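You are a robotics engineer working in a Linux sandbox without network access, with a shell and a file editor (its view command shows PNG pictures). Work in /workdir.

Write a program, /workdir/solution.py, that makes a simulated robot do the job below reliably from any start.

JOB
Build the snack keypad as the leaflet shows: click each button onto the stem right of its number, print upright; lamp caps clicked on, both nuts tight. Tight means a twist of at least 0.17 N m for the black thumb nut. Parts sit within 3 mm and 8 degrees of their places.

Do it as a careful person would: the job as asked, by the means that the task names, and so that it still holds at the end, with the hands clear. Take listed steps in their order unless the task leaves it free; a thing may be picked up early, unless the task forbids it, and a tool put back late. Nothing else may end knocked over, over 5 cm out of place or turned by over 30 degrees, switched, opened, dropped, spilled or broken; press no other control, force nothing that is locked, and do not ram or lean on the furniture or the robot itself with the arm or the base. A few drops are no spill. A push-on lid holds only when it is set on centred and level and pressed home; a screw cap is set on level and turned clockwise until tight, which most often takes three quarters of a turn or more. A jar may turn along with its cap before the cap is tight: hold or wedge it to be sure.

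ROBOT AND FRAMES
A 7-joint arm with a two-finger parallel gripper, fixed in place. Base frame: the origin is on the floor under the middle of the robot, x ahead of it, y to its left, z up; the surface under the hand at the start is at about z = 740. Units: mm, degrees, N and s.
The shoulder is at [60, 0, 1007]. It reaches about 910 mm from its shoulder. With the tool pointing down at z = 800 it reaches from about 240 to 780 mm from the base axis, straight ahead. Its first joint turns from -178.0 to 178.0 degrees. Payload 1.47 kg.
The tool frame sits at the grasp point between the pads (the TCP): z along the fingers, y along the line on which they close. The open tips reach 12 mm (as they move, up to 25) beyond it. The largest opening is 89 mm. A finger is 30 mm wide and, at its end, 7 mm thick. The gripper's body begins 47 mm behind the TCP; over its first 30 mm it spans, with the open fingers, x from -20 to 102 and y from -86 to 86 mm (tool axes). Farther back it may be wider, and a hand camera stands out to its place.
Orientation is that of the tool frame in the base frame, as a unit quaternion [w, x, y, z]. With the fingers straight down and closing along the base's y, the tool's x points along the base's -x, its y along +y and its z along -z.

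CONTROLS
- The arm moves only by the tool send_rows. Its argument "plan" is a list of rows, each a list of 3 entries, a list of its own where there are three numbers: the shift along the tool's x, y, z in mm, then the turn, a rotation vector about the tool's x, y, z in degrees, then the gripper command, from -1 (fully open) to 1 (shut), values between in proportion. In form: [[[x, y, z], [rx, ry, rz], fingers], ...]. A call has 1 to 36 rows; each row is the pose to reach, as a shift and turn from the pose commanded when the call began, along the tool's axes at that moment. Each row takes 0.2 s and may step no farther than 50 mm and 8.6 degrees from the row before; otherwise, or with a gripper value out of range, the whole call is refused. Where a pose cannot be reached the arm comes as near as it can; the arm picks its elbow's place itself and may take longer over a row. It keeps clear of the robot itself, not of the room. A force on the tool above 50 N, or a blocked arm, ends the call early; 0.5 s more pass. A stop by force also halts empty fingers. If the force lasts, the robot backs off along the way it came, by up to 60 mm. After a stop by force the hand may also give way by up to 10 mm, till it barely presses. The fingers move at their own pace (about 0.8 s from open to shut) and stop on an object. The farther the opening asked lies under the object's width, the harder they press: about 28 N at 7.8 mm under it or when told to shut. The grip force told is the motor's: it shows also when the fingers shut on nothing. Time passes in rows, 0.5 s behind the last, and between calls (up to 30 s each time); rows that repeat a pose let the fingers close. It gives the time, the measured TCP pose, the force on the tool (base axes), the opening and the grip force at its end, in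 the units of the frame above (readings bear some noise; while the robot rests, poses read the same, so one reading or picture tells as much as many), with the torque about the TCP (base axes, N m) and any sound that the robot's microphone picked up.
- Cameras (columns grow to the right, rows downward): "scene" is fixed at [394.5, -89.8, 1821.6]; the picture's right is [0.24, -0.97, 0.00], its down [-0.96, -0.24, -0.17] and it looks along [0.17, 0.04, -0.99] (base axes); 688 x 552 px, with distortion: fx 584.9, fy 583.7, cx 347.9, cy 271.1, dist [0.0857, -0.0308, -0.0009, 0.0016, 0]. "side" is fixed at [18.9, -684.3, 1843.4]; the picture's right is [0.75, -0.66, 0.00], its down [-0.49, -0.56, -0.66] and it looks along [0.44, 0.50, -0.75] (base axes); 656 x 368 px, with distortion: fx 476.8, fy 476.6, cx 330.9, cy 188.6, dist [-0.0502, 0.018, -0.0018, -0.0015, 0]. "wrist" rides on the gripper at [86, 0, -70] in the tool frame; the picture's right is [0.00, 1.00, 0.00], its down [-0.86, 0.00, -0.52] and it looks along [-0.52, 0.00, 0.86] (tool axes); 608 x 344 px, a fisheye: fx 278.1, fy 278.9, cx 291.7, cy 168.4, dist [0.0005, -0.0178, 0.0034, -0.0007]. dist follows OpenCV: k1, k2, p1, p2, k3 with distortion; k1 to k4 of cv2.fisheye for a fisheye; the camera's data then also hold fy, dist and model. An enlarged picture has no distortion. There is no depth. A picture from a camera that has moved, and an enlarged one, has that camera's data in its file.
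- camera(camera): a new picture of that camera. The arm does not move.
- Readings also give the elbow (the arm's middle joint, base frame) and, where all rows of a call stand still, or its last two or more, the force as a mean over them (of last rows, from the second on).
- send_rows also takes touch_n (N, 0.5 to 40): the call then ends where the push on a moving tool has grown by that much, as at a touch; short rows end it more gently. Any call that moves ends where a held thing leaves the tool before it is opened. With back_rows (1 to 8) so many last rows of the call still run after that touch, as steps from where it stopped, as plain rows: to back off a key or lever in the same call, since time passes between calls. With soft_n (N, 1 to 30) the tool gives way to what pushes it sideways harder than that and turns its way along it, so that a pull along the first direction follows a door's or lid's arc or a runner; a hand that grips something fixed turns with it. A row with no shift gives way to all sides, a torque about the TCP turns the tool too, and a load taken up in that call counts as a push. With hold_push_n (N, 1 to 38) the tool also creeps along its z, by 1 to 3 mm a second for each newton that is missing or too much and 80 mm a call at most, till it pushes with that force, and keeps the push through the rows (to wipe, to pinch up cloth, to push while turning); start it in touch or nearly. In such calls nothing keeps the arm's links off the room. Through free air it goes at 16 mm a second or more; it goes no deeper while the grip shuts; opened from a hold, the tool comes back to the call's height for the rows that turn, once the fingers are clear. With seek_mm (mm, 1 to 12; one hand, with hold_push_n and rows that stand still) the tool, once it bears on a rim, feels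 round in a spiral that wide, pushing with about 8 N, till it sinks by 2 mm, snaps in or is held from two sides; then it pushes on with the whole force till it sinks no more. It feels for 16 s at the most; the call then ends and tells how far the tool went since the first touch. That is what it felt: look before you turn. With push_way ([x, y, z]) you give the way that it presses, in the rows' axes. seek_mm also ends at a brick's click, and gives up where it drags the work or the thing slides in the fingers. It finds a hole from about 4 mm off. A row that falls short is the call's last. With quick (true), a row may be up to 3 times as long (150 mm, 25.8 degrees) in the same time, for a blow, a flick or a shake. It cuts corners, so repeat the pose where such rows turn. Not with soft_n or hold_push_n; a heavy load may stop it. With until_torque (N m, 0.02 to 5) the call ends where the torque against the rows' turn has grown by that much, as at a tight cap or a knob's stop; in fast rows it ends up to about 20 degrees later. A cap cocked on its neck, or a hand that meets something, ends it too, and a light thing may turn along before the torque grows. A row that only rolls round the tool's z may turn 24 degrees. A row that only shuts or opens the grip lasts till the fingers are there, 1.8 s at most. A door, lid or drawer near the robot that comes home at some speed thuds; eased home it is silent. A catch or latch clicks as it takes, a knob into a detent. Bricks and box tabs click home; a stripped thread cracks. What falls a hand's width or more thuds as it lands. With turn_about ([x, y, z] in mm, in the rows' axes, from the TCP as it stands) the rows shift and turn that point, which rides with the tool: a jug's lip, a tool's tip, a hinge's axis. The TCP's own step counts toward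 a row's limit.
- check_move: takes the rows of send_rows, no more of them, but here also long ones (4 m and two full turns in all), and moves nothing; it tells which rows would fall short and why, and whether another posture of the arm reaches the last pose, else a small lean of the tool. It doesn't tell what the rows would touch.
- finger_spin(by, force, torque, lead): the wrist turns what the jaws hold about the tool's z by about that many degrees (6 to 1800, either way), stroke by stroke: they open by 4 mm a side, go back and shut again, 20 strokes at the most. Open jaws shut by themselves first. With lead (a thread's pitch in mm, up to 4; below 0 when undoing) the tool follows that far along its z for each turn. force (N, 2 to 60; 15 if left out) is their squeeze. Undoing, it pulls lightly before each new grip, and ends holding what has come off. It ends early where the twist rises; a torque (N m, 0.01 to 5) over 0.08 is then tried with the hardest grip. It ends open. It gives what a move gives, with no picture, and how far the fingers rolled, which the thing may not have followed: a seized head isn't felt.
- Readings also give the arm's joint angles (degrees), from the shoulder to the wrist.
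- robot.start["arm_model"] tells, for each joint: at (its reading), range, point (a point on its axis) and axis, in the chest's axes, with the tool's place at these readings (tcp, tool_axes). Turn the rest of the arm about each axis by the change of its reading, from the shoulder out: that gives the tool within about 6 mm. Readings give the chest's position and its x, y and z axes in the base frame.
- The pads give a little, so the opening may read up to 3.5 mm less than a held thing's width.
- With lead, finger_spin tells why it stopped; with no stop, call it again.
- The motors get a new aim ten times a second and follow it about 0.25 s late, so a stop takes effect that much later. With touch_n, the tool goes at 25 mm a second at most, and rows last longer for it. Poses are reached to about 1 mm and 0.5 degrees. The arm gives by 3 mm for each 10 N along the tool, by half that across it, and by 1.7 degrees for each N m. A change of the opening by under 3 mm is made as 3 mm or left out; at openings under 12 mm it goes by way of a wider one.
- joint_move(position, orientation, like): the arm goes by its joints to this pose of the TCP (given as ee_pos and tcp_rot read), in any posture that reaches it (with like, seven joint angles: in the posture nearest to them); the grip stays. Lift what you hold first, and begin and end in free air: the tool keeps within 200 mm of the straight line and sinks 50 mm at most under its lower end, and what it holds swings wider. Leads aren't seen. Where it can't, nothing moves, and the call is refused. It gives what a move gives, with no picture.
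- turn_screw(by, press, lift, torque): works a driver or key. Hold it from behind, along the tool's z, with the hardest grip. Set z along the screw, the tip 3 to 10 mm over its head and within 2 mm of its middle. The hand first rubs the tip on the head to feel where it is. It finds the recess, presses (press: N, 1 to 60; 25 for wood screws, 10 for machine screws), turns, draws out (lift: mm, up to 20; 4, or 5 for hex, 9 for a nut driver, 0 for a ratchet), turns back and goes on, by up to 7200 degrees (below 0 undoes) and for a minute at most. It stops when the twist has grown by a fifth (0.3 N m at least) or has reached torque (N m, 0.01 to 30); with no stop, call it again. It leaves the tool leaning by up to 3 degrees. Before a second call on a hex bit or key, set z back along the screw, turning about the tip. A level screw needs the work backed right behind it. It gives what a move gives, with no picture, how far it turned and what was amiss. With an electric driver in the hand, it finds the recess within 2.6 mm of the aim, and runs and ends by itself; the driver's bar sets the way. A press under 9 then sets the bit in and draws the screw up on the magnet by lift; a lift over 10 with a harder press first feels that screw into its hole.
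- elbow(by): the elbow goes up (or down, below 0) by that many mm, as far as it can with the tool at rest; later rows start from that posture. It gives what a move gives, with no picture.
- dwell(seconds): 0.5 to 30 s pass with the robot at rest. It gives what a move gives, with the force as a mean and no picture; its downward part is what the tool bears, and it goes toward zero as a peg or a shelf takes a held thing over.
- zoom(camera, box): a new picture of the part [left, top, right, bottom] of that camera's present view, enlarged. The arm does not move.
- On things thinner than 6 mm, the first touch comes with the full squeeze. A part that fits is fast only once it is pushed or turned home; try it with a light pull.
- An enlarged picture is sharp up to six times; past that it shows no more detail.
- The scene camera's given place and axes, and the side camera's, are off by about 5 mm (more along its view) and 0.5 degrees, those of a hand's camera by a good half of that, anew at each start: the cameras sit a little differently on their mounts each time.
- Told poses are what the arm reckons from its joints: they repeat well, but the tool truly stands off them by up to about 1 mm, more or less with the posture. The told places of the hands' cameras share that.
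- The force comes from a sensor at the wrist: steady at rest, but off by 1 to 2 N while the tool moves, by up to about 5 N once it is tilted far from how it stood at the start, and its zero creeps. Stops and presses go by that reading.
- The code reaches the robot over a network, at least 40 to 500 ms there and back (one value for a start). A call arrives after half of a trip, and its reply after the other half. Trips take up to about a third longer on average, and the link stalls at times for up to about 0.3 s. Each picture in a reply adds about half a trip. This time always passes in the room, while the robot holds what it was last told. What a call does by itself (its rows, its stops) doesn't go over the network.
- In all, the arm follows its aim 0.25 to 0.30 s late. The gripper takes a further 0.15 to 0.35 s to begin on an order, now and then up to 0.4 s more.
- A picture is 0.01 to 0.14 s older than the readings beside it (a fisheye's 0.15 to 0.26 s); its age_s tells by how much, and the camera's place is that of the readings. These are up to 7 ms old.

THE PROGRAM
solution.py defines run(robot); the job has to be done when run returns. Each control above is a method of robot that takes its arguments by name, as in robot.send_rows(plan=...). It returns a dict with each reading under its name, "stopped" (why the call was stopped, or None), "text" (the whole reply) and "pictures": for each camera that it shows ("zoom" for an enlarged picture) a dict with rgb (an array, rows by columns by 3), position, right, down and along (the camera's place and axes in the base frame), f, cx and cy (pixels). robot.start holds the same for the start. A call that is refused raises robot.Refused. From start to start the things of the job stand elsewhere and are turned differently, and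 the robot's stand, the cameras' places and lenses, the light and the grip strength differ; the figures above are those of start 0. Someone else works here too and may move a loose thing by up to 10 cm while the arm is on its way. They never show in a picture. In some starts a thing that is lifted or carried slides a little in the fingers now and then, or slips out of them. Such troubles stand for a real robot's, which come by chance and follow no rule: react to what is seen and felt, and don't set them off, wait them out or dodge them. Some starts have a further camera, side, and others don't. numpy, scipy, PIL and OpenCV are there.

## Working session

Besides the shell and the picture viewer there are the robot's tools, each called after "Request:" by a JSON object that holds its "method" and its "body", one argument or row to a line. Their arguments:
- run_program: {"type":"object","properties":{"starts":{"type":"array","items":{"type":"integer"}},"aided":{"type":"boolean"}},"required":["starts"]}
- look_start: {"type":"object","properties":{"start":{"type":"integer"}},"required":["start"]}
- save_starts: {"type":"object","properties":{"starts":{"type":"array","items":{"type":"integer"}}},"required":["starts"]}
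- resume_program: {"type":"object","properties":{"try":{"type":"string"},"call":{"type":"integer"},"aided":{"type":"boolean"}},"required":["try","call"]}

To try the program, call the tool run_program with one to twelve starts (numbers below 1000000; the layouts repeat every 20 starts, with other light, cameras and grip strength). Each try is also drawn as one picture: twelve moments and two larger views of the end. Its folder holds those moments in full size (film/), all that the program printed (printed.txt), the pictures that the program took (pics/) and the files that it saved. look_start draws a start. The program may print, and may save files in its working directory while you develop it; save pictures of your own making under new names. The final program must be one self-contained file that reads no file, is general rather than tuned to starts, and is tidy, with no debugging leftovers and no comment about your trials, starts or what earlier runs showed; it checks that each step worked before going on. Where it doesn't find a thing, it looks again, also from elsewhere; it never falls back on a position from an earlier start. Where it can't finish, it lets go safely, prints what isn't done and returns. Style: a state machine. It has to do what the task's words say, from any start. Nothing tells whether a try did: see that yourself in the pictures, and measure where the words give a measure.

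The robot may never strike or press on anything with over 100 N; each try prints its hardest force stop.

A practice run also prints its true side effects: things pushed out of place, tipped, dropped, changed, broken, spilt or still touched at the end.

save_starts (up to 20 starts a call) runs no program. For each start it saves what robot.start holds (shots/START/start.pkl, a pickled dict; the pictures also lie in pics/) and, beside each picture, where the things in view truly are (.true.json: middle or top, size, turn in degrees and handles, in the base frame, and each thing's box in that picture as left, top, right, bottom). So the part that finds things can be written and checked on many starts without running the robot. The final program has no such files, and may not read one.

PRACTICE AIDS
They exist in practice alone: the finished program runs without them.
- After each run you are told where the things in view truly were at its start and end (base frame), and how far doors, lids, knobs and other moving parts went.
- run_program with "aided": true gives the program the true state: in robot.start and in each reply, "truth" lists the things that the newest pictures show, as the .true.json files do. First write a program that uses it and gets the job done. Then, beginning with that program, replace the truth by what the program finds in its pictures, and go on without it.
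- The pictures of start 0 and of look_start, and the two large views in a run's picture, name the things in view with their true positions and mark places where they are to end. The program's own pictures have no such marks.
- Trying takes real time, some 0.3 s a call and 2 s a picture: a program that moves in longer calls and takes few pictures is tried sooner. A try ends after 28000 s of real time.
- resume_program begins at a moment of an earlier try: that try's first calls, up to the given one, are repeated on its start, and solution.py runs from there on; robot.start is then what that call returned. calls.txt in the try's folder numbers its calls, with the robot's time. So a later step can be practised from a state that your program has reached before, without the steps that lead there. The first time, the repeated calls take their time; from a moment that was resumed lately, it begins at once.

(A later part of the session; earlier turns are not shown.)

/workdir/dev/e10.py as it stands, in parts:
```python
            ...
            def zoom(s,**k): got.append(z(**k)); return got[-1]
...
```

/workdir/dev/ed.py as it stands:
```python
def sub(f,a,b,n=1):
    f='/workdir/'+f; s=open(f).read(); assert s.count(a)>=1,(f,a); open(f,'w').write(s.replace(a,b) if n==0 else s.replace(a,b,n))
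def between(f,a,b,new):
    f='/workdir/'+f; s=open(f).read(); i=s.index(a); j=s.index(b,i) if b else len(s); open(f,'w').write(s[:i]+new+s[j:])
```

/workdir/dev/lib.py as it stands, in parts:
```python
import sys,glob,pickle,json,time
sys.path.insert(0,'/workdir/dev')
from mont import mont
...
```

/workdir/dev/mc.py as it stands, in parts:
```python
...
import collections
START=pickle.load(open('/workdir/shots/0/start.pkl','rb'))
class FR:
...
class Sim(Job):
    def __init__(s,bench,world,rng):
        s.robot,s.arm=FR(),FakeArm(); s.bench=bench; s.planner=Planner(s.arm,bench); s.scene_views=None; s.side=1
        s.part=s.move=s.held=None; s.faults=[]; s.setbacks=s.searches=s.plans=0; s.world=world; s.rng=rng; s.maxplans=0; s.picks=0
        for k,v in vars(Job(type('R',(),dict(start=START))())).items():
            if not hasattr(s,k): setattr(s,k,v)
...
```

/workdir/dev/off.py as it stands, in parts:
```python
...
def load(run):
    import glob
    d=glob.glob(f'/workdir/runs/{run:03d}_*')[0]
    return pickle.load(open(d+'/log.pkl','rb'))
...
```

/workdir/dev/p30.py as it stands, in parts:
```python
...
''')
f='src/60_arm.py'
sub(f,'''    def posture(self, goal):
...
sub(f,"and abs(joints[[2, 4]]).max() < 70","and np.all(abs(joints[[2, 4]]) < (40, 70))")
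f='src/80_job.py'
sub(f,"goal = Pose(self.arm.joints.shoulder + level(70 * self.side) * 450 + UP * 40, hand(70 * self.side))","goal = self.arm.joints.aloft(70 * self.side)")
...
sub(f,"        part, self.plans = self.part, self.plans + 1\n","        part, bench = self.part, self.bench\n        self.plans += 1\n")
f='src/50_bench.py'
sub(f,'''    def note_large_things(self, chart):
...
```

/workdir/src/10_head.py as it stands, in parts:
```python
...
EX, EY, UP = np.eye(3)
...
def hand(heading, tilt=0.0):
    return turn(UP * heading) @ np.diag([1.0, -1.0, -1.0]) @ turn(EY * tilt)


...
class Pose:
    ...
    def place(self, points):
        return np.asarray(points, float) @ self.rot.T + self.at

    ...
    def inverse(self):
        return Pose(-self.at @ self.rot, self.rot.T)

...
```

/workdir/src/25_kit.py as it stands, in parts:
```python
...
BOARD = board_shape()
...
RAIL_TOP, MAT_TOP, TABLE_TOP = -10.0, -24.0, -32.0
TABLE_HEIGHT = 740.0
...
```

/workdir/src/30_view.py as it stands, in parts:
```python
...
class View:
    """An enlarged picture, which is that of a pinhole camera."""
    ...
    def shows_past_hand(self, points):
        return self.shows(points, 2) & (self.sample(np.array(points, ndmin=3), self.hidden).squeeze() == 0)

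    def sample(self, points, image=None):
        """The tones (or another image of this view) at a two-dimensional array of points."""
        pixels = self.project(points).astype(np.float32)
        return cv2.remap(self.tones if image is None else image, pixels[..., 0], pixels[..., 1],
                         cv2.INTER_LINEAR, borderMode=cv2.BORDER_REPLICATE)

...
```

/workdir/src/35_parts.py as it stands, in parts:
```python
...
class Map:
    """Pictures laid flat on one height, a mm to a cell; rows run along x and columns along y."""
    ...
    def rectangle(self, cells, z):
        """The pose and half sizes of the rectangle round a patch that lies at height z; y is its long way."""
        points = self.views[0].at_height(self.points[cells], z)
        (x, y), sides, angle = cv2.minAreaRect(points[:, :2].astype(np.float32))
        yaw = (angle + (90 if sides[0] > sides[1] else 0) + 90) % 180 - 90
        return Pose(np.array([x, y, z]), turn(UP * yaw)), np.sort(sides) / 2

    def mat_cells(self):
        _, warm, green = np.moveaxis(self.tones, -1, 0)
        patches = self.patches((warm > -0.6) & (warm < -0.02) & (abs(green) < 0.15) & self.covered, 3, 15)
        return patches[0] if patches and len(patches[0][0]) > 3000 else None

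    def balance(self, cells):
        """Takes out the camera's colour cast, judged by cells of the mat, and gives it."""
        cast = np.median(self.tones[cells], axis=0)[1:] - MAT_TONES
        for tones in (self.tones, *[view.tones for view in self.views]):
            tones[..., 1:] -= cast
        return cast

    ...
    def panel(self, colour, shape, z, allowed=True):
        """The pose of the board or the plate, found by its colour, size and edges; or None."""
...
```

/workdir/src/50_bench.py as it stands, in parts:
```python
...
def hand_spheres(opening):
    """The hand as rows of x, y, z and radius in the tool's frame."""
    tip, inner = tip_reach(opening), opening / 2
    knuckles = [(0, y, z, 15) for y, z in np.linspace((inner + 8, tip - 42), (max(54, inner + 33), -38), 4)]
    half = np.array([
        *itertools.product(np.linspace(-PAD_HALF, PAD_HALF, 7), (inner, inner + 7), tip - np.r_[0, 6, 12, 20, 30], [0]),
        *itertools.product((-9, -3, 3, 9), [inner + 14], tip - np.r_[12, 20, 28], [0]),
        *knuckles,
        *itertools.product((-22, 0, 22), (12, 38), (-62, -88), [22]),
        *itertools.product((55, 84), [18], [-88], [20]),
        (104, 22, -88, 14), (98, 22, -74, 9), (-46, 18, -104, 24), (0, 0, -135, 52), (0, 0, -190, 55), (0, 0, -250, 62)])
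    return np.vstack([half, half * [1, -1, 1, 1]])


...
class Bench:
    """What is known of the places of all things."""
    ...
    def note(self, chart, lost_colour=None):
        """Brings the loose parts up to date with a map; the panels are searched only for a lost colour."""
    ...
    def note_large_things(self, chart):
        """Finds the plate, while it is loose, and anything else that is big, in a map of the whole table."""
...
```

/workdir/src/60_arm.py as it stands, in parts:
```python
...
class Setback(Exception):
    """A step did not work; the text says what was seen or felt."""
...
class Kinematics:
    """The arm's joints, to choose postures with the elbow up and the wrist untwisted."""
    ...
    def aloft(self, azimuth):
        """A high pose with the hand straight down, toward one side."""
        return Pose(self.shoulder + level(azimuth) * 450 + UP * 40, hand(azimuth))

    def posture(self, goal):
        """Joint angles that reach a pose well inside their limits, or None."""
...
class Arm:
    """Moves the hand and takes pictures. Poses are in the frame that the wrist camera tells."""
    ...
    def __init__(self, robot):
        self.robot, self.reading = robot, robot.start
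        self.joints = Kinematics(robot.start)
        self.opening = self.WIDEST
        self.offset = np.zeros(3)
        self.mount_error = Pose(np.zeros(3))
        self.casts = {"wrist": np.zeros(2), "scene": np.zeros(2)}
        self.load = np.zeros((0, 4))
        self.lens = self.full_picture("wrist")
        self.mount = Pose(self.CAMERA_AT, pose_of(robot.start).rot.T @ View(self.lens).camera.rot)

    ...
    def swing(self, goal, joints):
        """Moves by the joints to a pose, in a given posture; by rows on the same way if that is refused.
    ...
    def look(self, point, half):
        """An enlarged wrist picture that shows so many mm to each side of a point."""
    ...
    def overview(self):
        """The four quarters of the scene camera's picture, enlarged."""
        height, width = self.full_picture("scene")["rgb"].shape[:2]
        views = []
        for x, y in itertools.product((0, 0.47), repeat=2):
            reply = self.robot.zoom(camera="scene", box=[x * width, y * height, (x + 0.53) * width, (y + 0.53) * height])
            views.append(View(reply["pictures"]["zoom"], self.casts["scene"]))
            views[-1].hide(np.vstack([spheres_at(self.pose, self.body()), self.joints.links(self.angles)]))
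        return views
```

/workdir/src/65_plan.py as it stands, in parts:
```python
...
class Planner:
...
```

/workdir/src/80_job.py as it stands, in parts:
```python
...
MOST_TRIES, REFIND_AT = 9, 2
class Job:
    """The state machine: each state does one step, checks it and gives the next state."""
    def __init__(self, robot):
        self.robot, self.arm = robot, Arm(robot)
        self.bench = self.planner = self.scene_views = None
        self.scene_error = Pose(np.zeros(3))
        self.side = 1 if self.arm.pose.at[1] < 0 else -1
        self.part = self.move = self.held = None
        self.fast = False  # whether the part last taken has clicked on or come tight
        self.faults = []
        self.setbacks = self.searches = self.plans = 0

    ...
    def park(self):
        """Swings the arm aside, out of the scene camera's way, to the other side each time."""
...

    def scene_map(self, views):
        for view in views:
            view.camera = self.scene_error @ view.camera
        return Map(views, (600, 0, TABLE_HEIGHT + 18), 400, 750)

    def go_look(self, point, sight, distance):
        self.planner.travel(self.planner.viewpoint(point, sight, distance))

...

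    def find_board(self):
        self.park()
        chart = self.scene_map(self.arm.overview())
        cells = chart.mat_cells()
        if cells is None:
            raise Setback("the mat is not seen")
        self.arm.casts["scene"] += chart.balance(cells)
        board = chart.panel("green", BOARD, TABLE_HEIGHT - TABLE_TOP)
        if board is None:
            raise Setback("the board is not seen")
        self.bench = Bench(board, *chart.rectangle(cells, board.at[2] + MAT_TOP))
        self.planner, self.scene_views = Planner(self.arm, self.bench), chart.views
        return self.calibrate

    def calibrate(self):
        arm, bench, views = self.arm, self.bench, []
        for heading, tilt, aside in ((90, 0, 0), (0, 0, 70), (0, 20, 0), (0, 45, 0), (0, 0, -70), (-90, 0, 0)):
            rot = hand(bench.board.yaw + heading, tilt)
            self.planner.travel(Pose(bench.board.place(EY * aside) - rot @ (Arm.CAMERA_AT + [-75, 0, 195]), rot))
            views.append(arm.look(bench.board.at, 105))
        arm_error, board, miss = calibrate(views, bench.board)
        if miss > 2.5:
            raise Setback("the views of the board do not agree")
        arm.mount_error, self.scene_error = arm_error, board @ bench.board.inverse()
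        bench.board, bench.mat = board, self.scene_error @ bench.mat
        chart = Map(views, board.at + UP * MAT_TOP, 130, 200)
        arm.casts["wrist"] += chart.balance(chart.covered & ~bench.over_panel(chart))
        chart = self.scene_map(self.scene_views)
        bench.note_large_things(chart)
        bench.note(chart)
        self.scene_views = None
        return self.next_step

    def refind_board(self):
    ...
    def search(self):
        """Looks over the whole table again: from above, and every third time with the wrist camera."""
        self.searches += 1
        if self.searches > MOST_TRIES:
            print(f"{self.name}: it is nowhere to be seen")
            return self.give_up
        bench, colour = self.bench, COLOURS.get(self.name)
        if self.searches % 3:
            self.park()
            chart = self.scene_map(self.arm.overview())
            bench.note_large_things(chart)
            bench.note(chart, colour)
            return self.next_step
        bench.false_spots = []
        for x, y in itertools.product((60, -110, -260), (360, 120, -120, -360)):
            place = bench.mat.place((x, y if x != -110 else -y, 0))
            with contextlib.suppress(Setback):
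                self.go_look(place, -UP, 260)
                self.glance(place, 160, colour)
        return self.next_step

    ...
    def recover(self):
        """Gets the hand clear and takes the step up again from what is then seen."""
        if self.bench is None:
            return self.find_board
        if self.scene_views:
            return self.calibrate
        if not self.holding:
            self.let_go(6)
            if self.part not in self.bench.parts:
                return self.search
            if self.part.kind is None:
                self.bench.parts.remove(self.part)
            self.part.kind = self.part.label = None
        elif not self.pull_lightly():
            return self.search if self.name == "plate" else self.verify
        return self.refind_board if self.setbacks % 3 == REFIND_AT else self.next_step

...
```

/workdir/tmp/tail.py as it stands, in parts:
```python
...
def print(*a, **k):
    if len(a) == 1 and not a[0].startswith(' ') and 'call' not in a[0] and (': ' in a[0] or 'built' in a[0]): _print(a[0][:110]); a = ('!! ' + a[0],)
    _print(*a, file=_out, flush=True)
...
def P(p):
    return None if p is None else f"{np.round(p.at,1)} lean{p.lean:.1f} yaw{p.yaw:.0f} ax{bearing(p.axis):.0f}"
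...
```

```bash
cd /workdir && cat > tmp/p.py <<'EOF'
import sys; sys.path.insert(0,'/workdir/dev')
from ed import *
J='src/80_job.py'; A='src/60_arm.py'; B='src/50_bench.py'
sub(B,'''        (104, 22, -88, 14), (98, 22, -74, 9), (-46, 18, -104, 24), (0, 0, -135, 52), (0, 0, -190, 55), (0, 0, -250, 62)])
''','''        (104, 22, -88, 14), (98, 22, -74, 9), (-46, 18, -104, 24),
        (0, 0, -135, 52), (0, 0, -190, 55), (0, 0, -250, 62)])
''')
sub(A,'''            reply = self.robot.zoom(camera="scene", box=[x * width, y * height, (x + 0.53) * width, (y + 0.53) * height])
            views.append(View(reply["pictures"]["zoom"], self.casts["scene"]))
''','''            box = [x * width, y * height, (x + 0.53) * width, (y + 0.53) * height]
            views.append(View(self.robot.zoom(camera="scene", box=box)["pictures"]["zoom"], self.casts["scene"]))
            views[-1].camera = self.scene_error @ views[-1].camera
''')
sub(A,'self.mount_error = Pose(np.zeros(3))','self.mount_error = self.scene_error = Pose(np.zeros(3))')
open('/workdir/'+A,'a').write('''
    def sweep(self):
        """Three wide wrist pictures of the table, from high up."""
        views = []
        for azimuth in (0, 40, -40):
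            goal = Pose(self.joints.aloft(azimuth).at + UP * 60, hand(azimuth, 25))
            self.swing(goal, self.joints.posture(goal))
            views.append(self.look(goal.place((-80, 0, 300)), 300))
        return views
''')
sub(J,'''        self.bench = self.planner = self.scene_views = None
        self.scene_error = Pose(np.zeros(3))
''','''        self.bench = self.planner = None
        self.calibrated = False
''')
between(J,'    def scene_map','    def go_look','''    def table_map(self, camera="scene"):
        self.park()
        views = self.arm.overview() if camera == "scene" else self.arm.sweep()
        return Map(views, (600, 0, TABLE_HEIGHT + 18), 400, 750)

''')
between(J,'    def find_board','    def calibrate','''    def find_board(self):
        """Finds the mat and the board: from above, and every third time with the wrist camera."""
        camera = "wrist" if self.setbacks % 3 == REFIND_AT else "scene"
        chart = self.table_map(camera)
        cells = chart.mat_cells()
        if cells is None:
            raise Setback("the mat is not seen")
        self.arm.casts[camera] += chart.balance(cells)
        board = chart.panel("green", BOARD, TABLE_HEIGHT - TABLE_TOP)
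        if board is None:
            raise Setback("the board is not seen")
        self.bench = Bench(board, *chart.rectangle(cells, board.at[2] + MAT_TOP))
        self.planner = Planner(self.arm, self.bench)
        return self.calibrate

''')
sub(J,'''    def calibrate(self):
''','''    def calibrate(self):
        """Looks at the board from all round, to find its exact place and how the cameras are off."""
''')
sub(J,'''        arm.mount_error, self.scene_error = arm_error, board @ bench.board.inverse()
        bench.board, bench.mat = board, self.scene_error @ bench.mat
''','''        arm.mount_error, arm.scene_error = mount_error, board @ bench.board.inverse()
        bench.board, bench.mat = board, arm.scene_error @ bench.mat
''')
sub(J,'arm_error, board, miss','mount_error, board, miss')
sub(J,'''        chart = self.scene_map(self.scene_views)
        bench.note_large_things(chart)
        bench.note(chart)
        self.scene_views = None
        return self.next_step
''','''        self.calibrated = True
        return self.search
''')
sub(J,'''        self.park()
        chart = self.scene_map(self.arm.overview())
        board = chart.panel(''','''        chart = self.table_map()
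        board = chart.panel(''')
sub(J,'''            self.park()
            chart = self.scene_map(self.arm.overview())
            bench.note_large''','''            chart = self.table_map()
            bench.note_large''')
sub(J,'''        if self.bench is None:
            return self.find_board
        if self.scene_views:
            return self.calibrate
''','''        if not self.calibrated:
            return self.find_board
''')
sub(J,'Looks over the whole table again:','Looks over the whole table:')
sub('dev/mc.py','s.scene_views=None','s.calibrated=True')
EOF
python3 tmp/p.py; cat > dev/e31.py <<'EOF'

# ---- experiment: the scene camera misses the board
_fb = Job.find_board
def _find(self):
    if self.setbacks < 2: raise Setback('FORCED')
    r = _fb(self); print('   board', P(self.bench.board), 'mat', P(self.bench.mat), self.bench.mat_half); return r
Job.find_board = _find
_sw = Arm.sweep
def _sweep(self):
    v = _sw(self); m = Map(v, (600, 0, 758), 400, 750)
    im = np.zeros(m.points.shape, np.uint8)
    for w in v:
        s = w.shows_past_hand(m.points); im[s] = w.sample(m.points, w.rgb)[s]
    cv2.imwrite('sweep.jpg', im[::-1, ::-1, ::-1]); return v
Arm.sweep = _sweep
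STOP_AFTER = 'red cap'
EOF
cat dev/debug.py dev/e31.py > tmp/tail.py; bash dev/build.sh tmp/tail.py; python3 - <<'EOF'
import sys; sys.path.insert(0,'/workdir/dev')
from lib import *
K=Kinematics(pickle.load(open('/workdir/shots/0/start.pkl','rb')))
for a in (0,40,-40): print(K.posture(Pose(K.aloft(a).at+UP*60,hand(a,25))))
EOF
```

```text
1923 solution.py
[  0.02 -24.62   0.   126.83  -0.01  52.78   0.02]
[ 40.02 -24.62   0.   126.83  -0.01  52.78   0.02]
[-39.98 -24.62   0.   126.83  -0.01  52.78   0.02]
```

Request:
{"method": "run_program", "body": {
  "starts": [321,323,328]
}}

```text
start 321: the program ran to its end; ended at 149 s after 99 calls; force stops 0; side effects: none; picture: runs/031_start321/film.png
truly, at the start (base frame, mm): face plate middle [755.0, 315.0, 772.0], turned -90.0 degrees; number button middle [729.0, -194.0, 757.0], turned -115.0 degrees; number button middle [763.0, -294.0, 757.0], turned 83.0 degrees; number button middle [620.0, -195.0, 757.0], turned -93.0 degrees; number button middle [622.0, -304.0, 757.0], turned -105.0 degrees; number button middle [551.0, -241.0, 751.0], turned 85.0 degrees; number button middle [681.0, -113.0, 757.0], turned 156.0 degrees; number button middle [676.0, -246.0, 757.0], turned -99.0 degrees; number button middle [678.0, -300.0, 757.0], turned -108.0 degrees; number button middle [593.0, -71.0, 757.0], turned 69.0 degrees; number button middle [730.0, -251.0, 757.0], turned -93.0 degrees; number button middle [678.0, -199.0, 757.0], turned -75.0 degrees; number button middle [761.0, -113.0, 757.0], turned 175.0 degrees; cancel button middle [587.0, 293.0, 757.0], turned -125.0 degrees; red lamp cap middle [587.0, 205.0, 755.0], turned 32.0 degrees; green lamp cap middle [611.0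, 105.0, 755.0], turned -145.0 degrees
truly, at the end (base frame, mm): face plate middle [755.0, 315.0, 772.0], turned -90.0 degrees; number button middle [729.0, -194.0, 757.0], turned -115.0 degrees; number button middle [763.0, -294.0, 757.0], turned 83.0 degrees; number button middle [620.0, -195.0, 757.0], turned -93.0 degrees; number button middle [622.0, -304.0, 757.0], turned -105.0 degrees; number button middle [551.0, -241.0, 751.0], turned 85.0 degrees; number button middle [681.0, -113.0, 757.0], turned 156.0 degrees; number button middle [676.0, -246.0, 757.0], turned -99.0 degrees; number button middle [678.0, -300.0, 757.0], turned -108.0 degrees; number button middle [593.0, -71.0, 757.0], turned 69.0 degrees; number button middle [730.0, -251.0, 757.0], turned -93.0 degrees; number button middle [678.0, -199.0, 757.0], turned -75.0 degrees; number button middle [761.0, -113.0, 757.0], turned 175.0 degrees; cancel button middle [587.0, 293.0, 757.0], turned -125.0 degrees; red lamp cap middle [765.0, 96.0, 784.0], turned 86.0 degrees; green lamp cap middle [610.0, 106.0, 755.0], turned 125.0 degrees
red cap: FORCED
red cap: FORCED
END ['green cap'] calls 99 cpu 15 t 148.9

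start 323: the program ran to its end; ended at 163 s after 97 calls; force stops 0; side effects: none; picture: runs/031_start323/film.png
truly, at the start (base frame, mm): face plate middle [655.0, 115.0, 772.0], turned -90.0 degrees; number button middle [629.0, -394.0, 757.0], turned -115.0 degrees; number button middle [685.0, -501.0, 757.0], turned 92.0 degrees; number button middle [453.0, -405.0, 751.0], turned 88.0 degrees; number button middle [453.0, -490.0, 749.0], turned 7.0 degrees; number button middle [519.0, -451.0, 757.0], turned -99.0 degrees; number button middle [577.0, -345.0, 757.0], turned -75.0 degrees; number button middle [576.0, -446.0, 757.0], turned -99.0 degrees; number button middle [578.0, -500.0, 757.0], turned -108.0 degrees; number button middle [503.0, -315.0, 757.0], turned -145.0 degrees; number button middle [630.0, -451.0, 757.0], turned -93.0 degrees; number button middle [578.0, -399.0, 757.0], turned -75.0 degrees; number button middle [630.0, -325.0, 757.0], turned -28.0 degrees; cancel button middle [485.0, 36.0, 757.0], turned 10.0 degrees; red lamp cap middle [532.0, -22.0, 755.0], turned 121.0 degrees; green lamp cap middle [535.0, 35.0, 755.0], turned 74.0 degrees
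truly, at the end (base frame, mm): face plate middle [655.0, 115.0, 772.0], turned -90.0 degrees; number button middle [629.0, -394.0, 757.0], turned -115.0 degrees; number button middle [685.0, -501.0, 757.0], turned 92.0 degrees; number button middle [453.0, -405.0, 751.0], turned 88.0 degrees; number button middle [453.0, -490.0, 749.0], turned 7.0 degrees; number button middle [519.0, -451.0, 757.0], turned -99.0 degrees; number button middle [577.0, -345.0, 757.0], turned -75.0 degrees; number button middle [576.0, -446.0, 757.0], turned -99.0 degrees; number button middle [578.0, -500.0, 757.0], turned -108.0 degrees; number button middle [503.0, -315.0, 757.0], turned -145.0 degrees; number button middle [630.0, -451.0, 757.0], turned -93.0 degrees; number button middle [578.0, -399.0, 757.0], turned -75.0 degrees; number button middle [630.0, -325.0, 757.0], turned -28.0 degrees; cancel button middle [485.0, 36.0, 757.0], turned 9.0 degrees; red lamp cap middle [665.0, -104.0, 784.0], turned 80.0 degrees; green lamp cap middle [533.0, 35.0, 755.0], turned 160.0 degrees
red cap: FORCED
red cap: FORCED
END ['green cap'] calls 97 cpu 14 t 162.9

start 328: the program ran to its end; ended at 254 s after 140 calls; force stops 0; side effects: none; picture: runs/031_start328/film.png
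truly, at the start (base frame, mm): face plate middle [655.0, 365.0, 772.0], turned -90.0 degrees; number button middle [631.0, -153.0, 757.0], turned 58.0 degrees; number button middle [651.0, -288.0, 757.0], turned -115.0 degrees; number button middle [520.0, -145.0, 757.0], turned -93.0 degrees; number button middle [430.0, -262.0, 749.0], turned -87.0 degrees; number button middle [488.0, -195.0, 757.0], turned 159.0 degrees; number button middle [577.0, -95.0, 757.0], turned -75.0 degrees; number button middle [576.0, -196.0, 757.0], turned -99.0 degrees; number button middle [580.0, -272.0, 757.0], turned -162.0 degrees; number button middle [511.0, -68.0, 757.0], turned 77.0 degrees; number button middle [657.0, -208.0, 757.0], turned 39.0 degrees; number button middle [578.0, -149.0, 757.0], turned -75.0 degrees; number button middle [706.0, -79.0, 757.0], turned 62.0 degrees; cancel button middle [544.0, 235.0, 757.0], turned 157.0 degrees; red lamp cap middle [458.0, 165.0, 747.0], turned -169.0 degrees; green lamp cap middle [555.0, 364.0, 755.0], turned 32.0 degrees
truly, at the end (base frame, mm): face plate middle [655.0, 365.0, 772.0], turned -90.0 degrees; number button middle [631.0, -153.0, 757.0], turned 58.0 degrees; number button middle [651.0, -288.0, 757.0], turned -115.0 degrees; number button middle [520.0, -145.0, 757.0], turned -93.0 degrees; number button middle [430.0, -262.0, 749.0], turned -87.0 degrees; number button middle [488.0, -195.0, 757.0], turned 159.0 degrees; number button middle [577.0, -95.0, 757.0], turned -75.0 degrees; number button middle [576.0, -196.0, 757.0], turned -99.0 degrees; number button middle [580.0, -272.0, 757.0], turned -162.0 degrees; number button middle [511.0, -68.0, 757.0], turned 77.0 degrees; number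 button middle [657.0, -208.0, 757.0], turned 39.0 degrees; number button middle [578.0, -149.0, 757.0], turned -75.0 degrees; number button middle [706.0, -79.0, 757.0], turned 62.0 degrees; cancel button middle [544.0, 235.0, 757.0], turned 157.0 degrees; red lamp cap middle [663.0, 147.0, 784.0], turned -8.0 degrees; green lamp cap middle [554.0, 365.0, 755.0], turned 114.0 degrees
red cap: FORCED
red cap: FORCED
red cap: the board is not seen
END ['green cap'] calls 140 cpu 16 t 252.9
```

```bash
cd /workdir && ls src dev keep && wc -l src/*.py
```

```text
dev:
ba1.py
ba2.py
base.py
build.sh
clicks.py
debug.py
e1.py
e10.py
e11.py
e2.py
e20.py
e22.py
e25.py
e27.py
e28.py
e3.py
e31.py
e4.py
e5.py
e6.py
e7.py
e8.py
e9.py
ed.py
lib.py
mc.py
mk.sh
mont.py
off.py
ov1.py
p1.py
p2.py
p3.py
p30.py
p31.py
p32.py
p33.py
p4.py
pl1.py
show.sh
stop.py
survey.py
t1.py
t10.py
t11.py
t12.py
t13.py
t14.py
t15.py
t16.py
t17.py
t18.py
t19.py
t2.py
t20.py
t22.py
t23.py
t24.py
t25.py
t26.py
t27.py
t3.py
t30.py
t31.py
t32.py
t33.py
t34.py
t35.py
t36.py
t37.py
t38.py
t39.py
t4.py
t40.py
t41.py
t42.py
t43.py
t44.py
t45.py
t46.py
t5.py
t6.py
t7.py
t8.py
t9.py
v1.py
v2.py
v3.py
v4.py
v5.py
v6.py
v7.py
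v8.py

keep:
src_020
src_023
src_024
src_027
src_030

src:
10_head.py
20_shapes.py
25_kit.py
26_prints.py
30_view.py
35_parts.py
40_calib.py
50_bench.py
60_arm.py
65_plan.py
80_job.py
   85 src/10_head.py
   59 src/20_shapes.py
   81 src/25_kit.py
   37 src/26_prints.py
  147 src/30_view.py
  228 src/35_parts.py
   24 src/40_calib.py
  208 src/50_bench.py
  215 src/60_arm.py
  226 src/65_plan.py
  500 src/80_job.py
 1810 total
```

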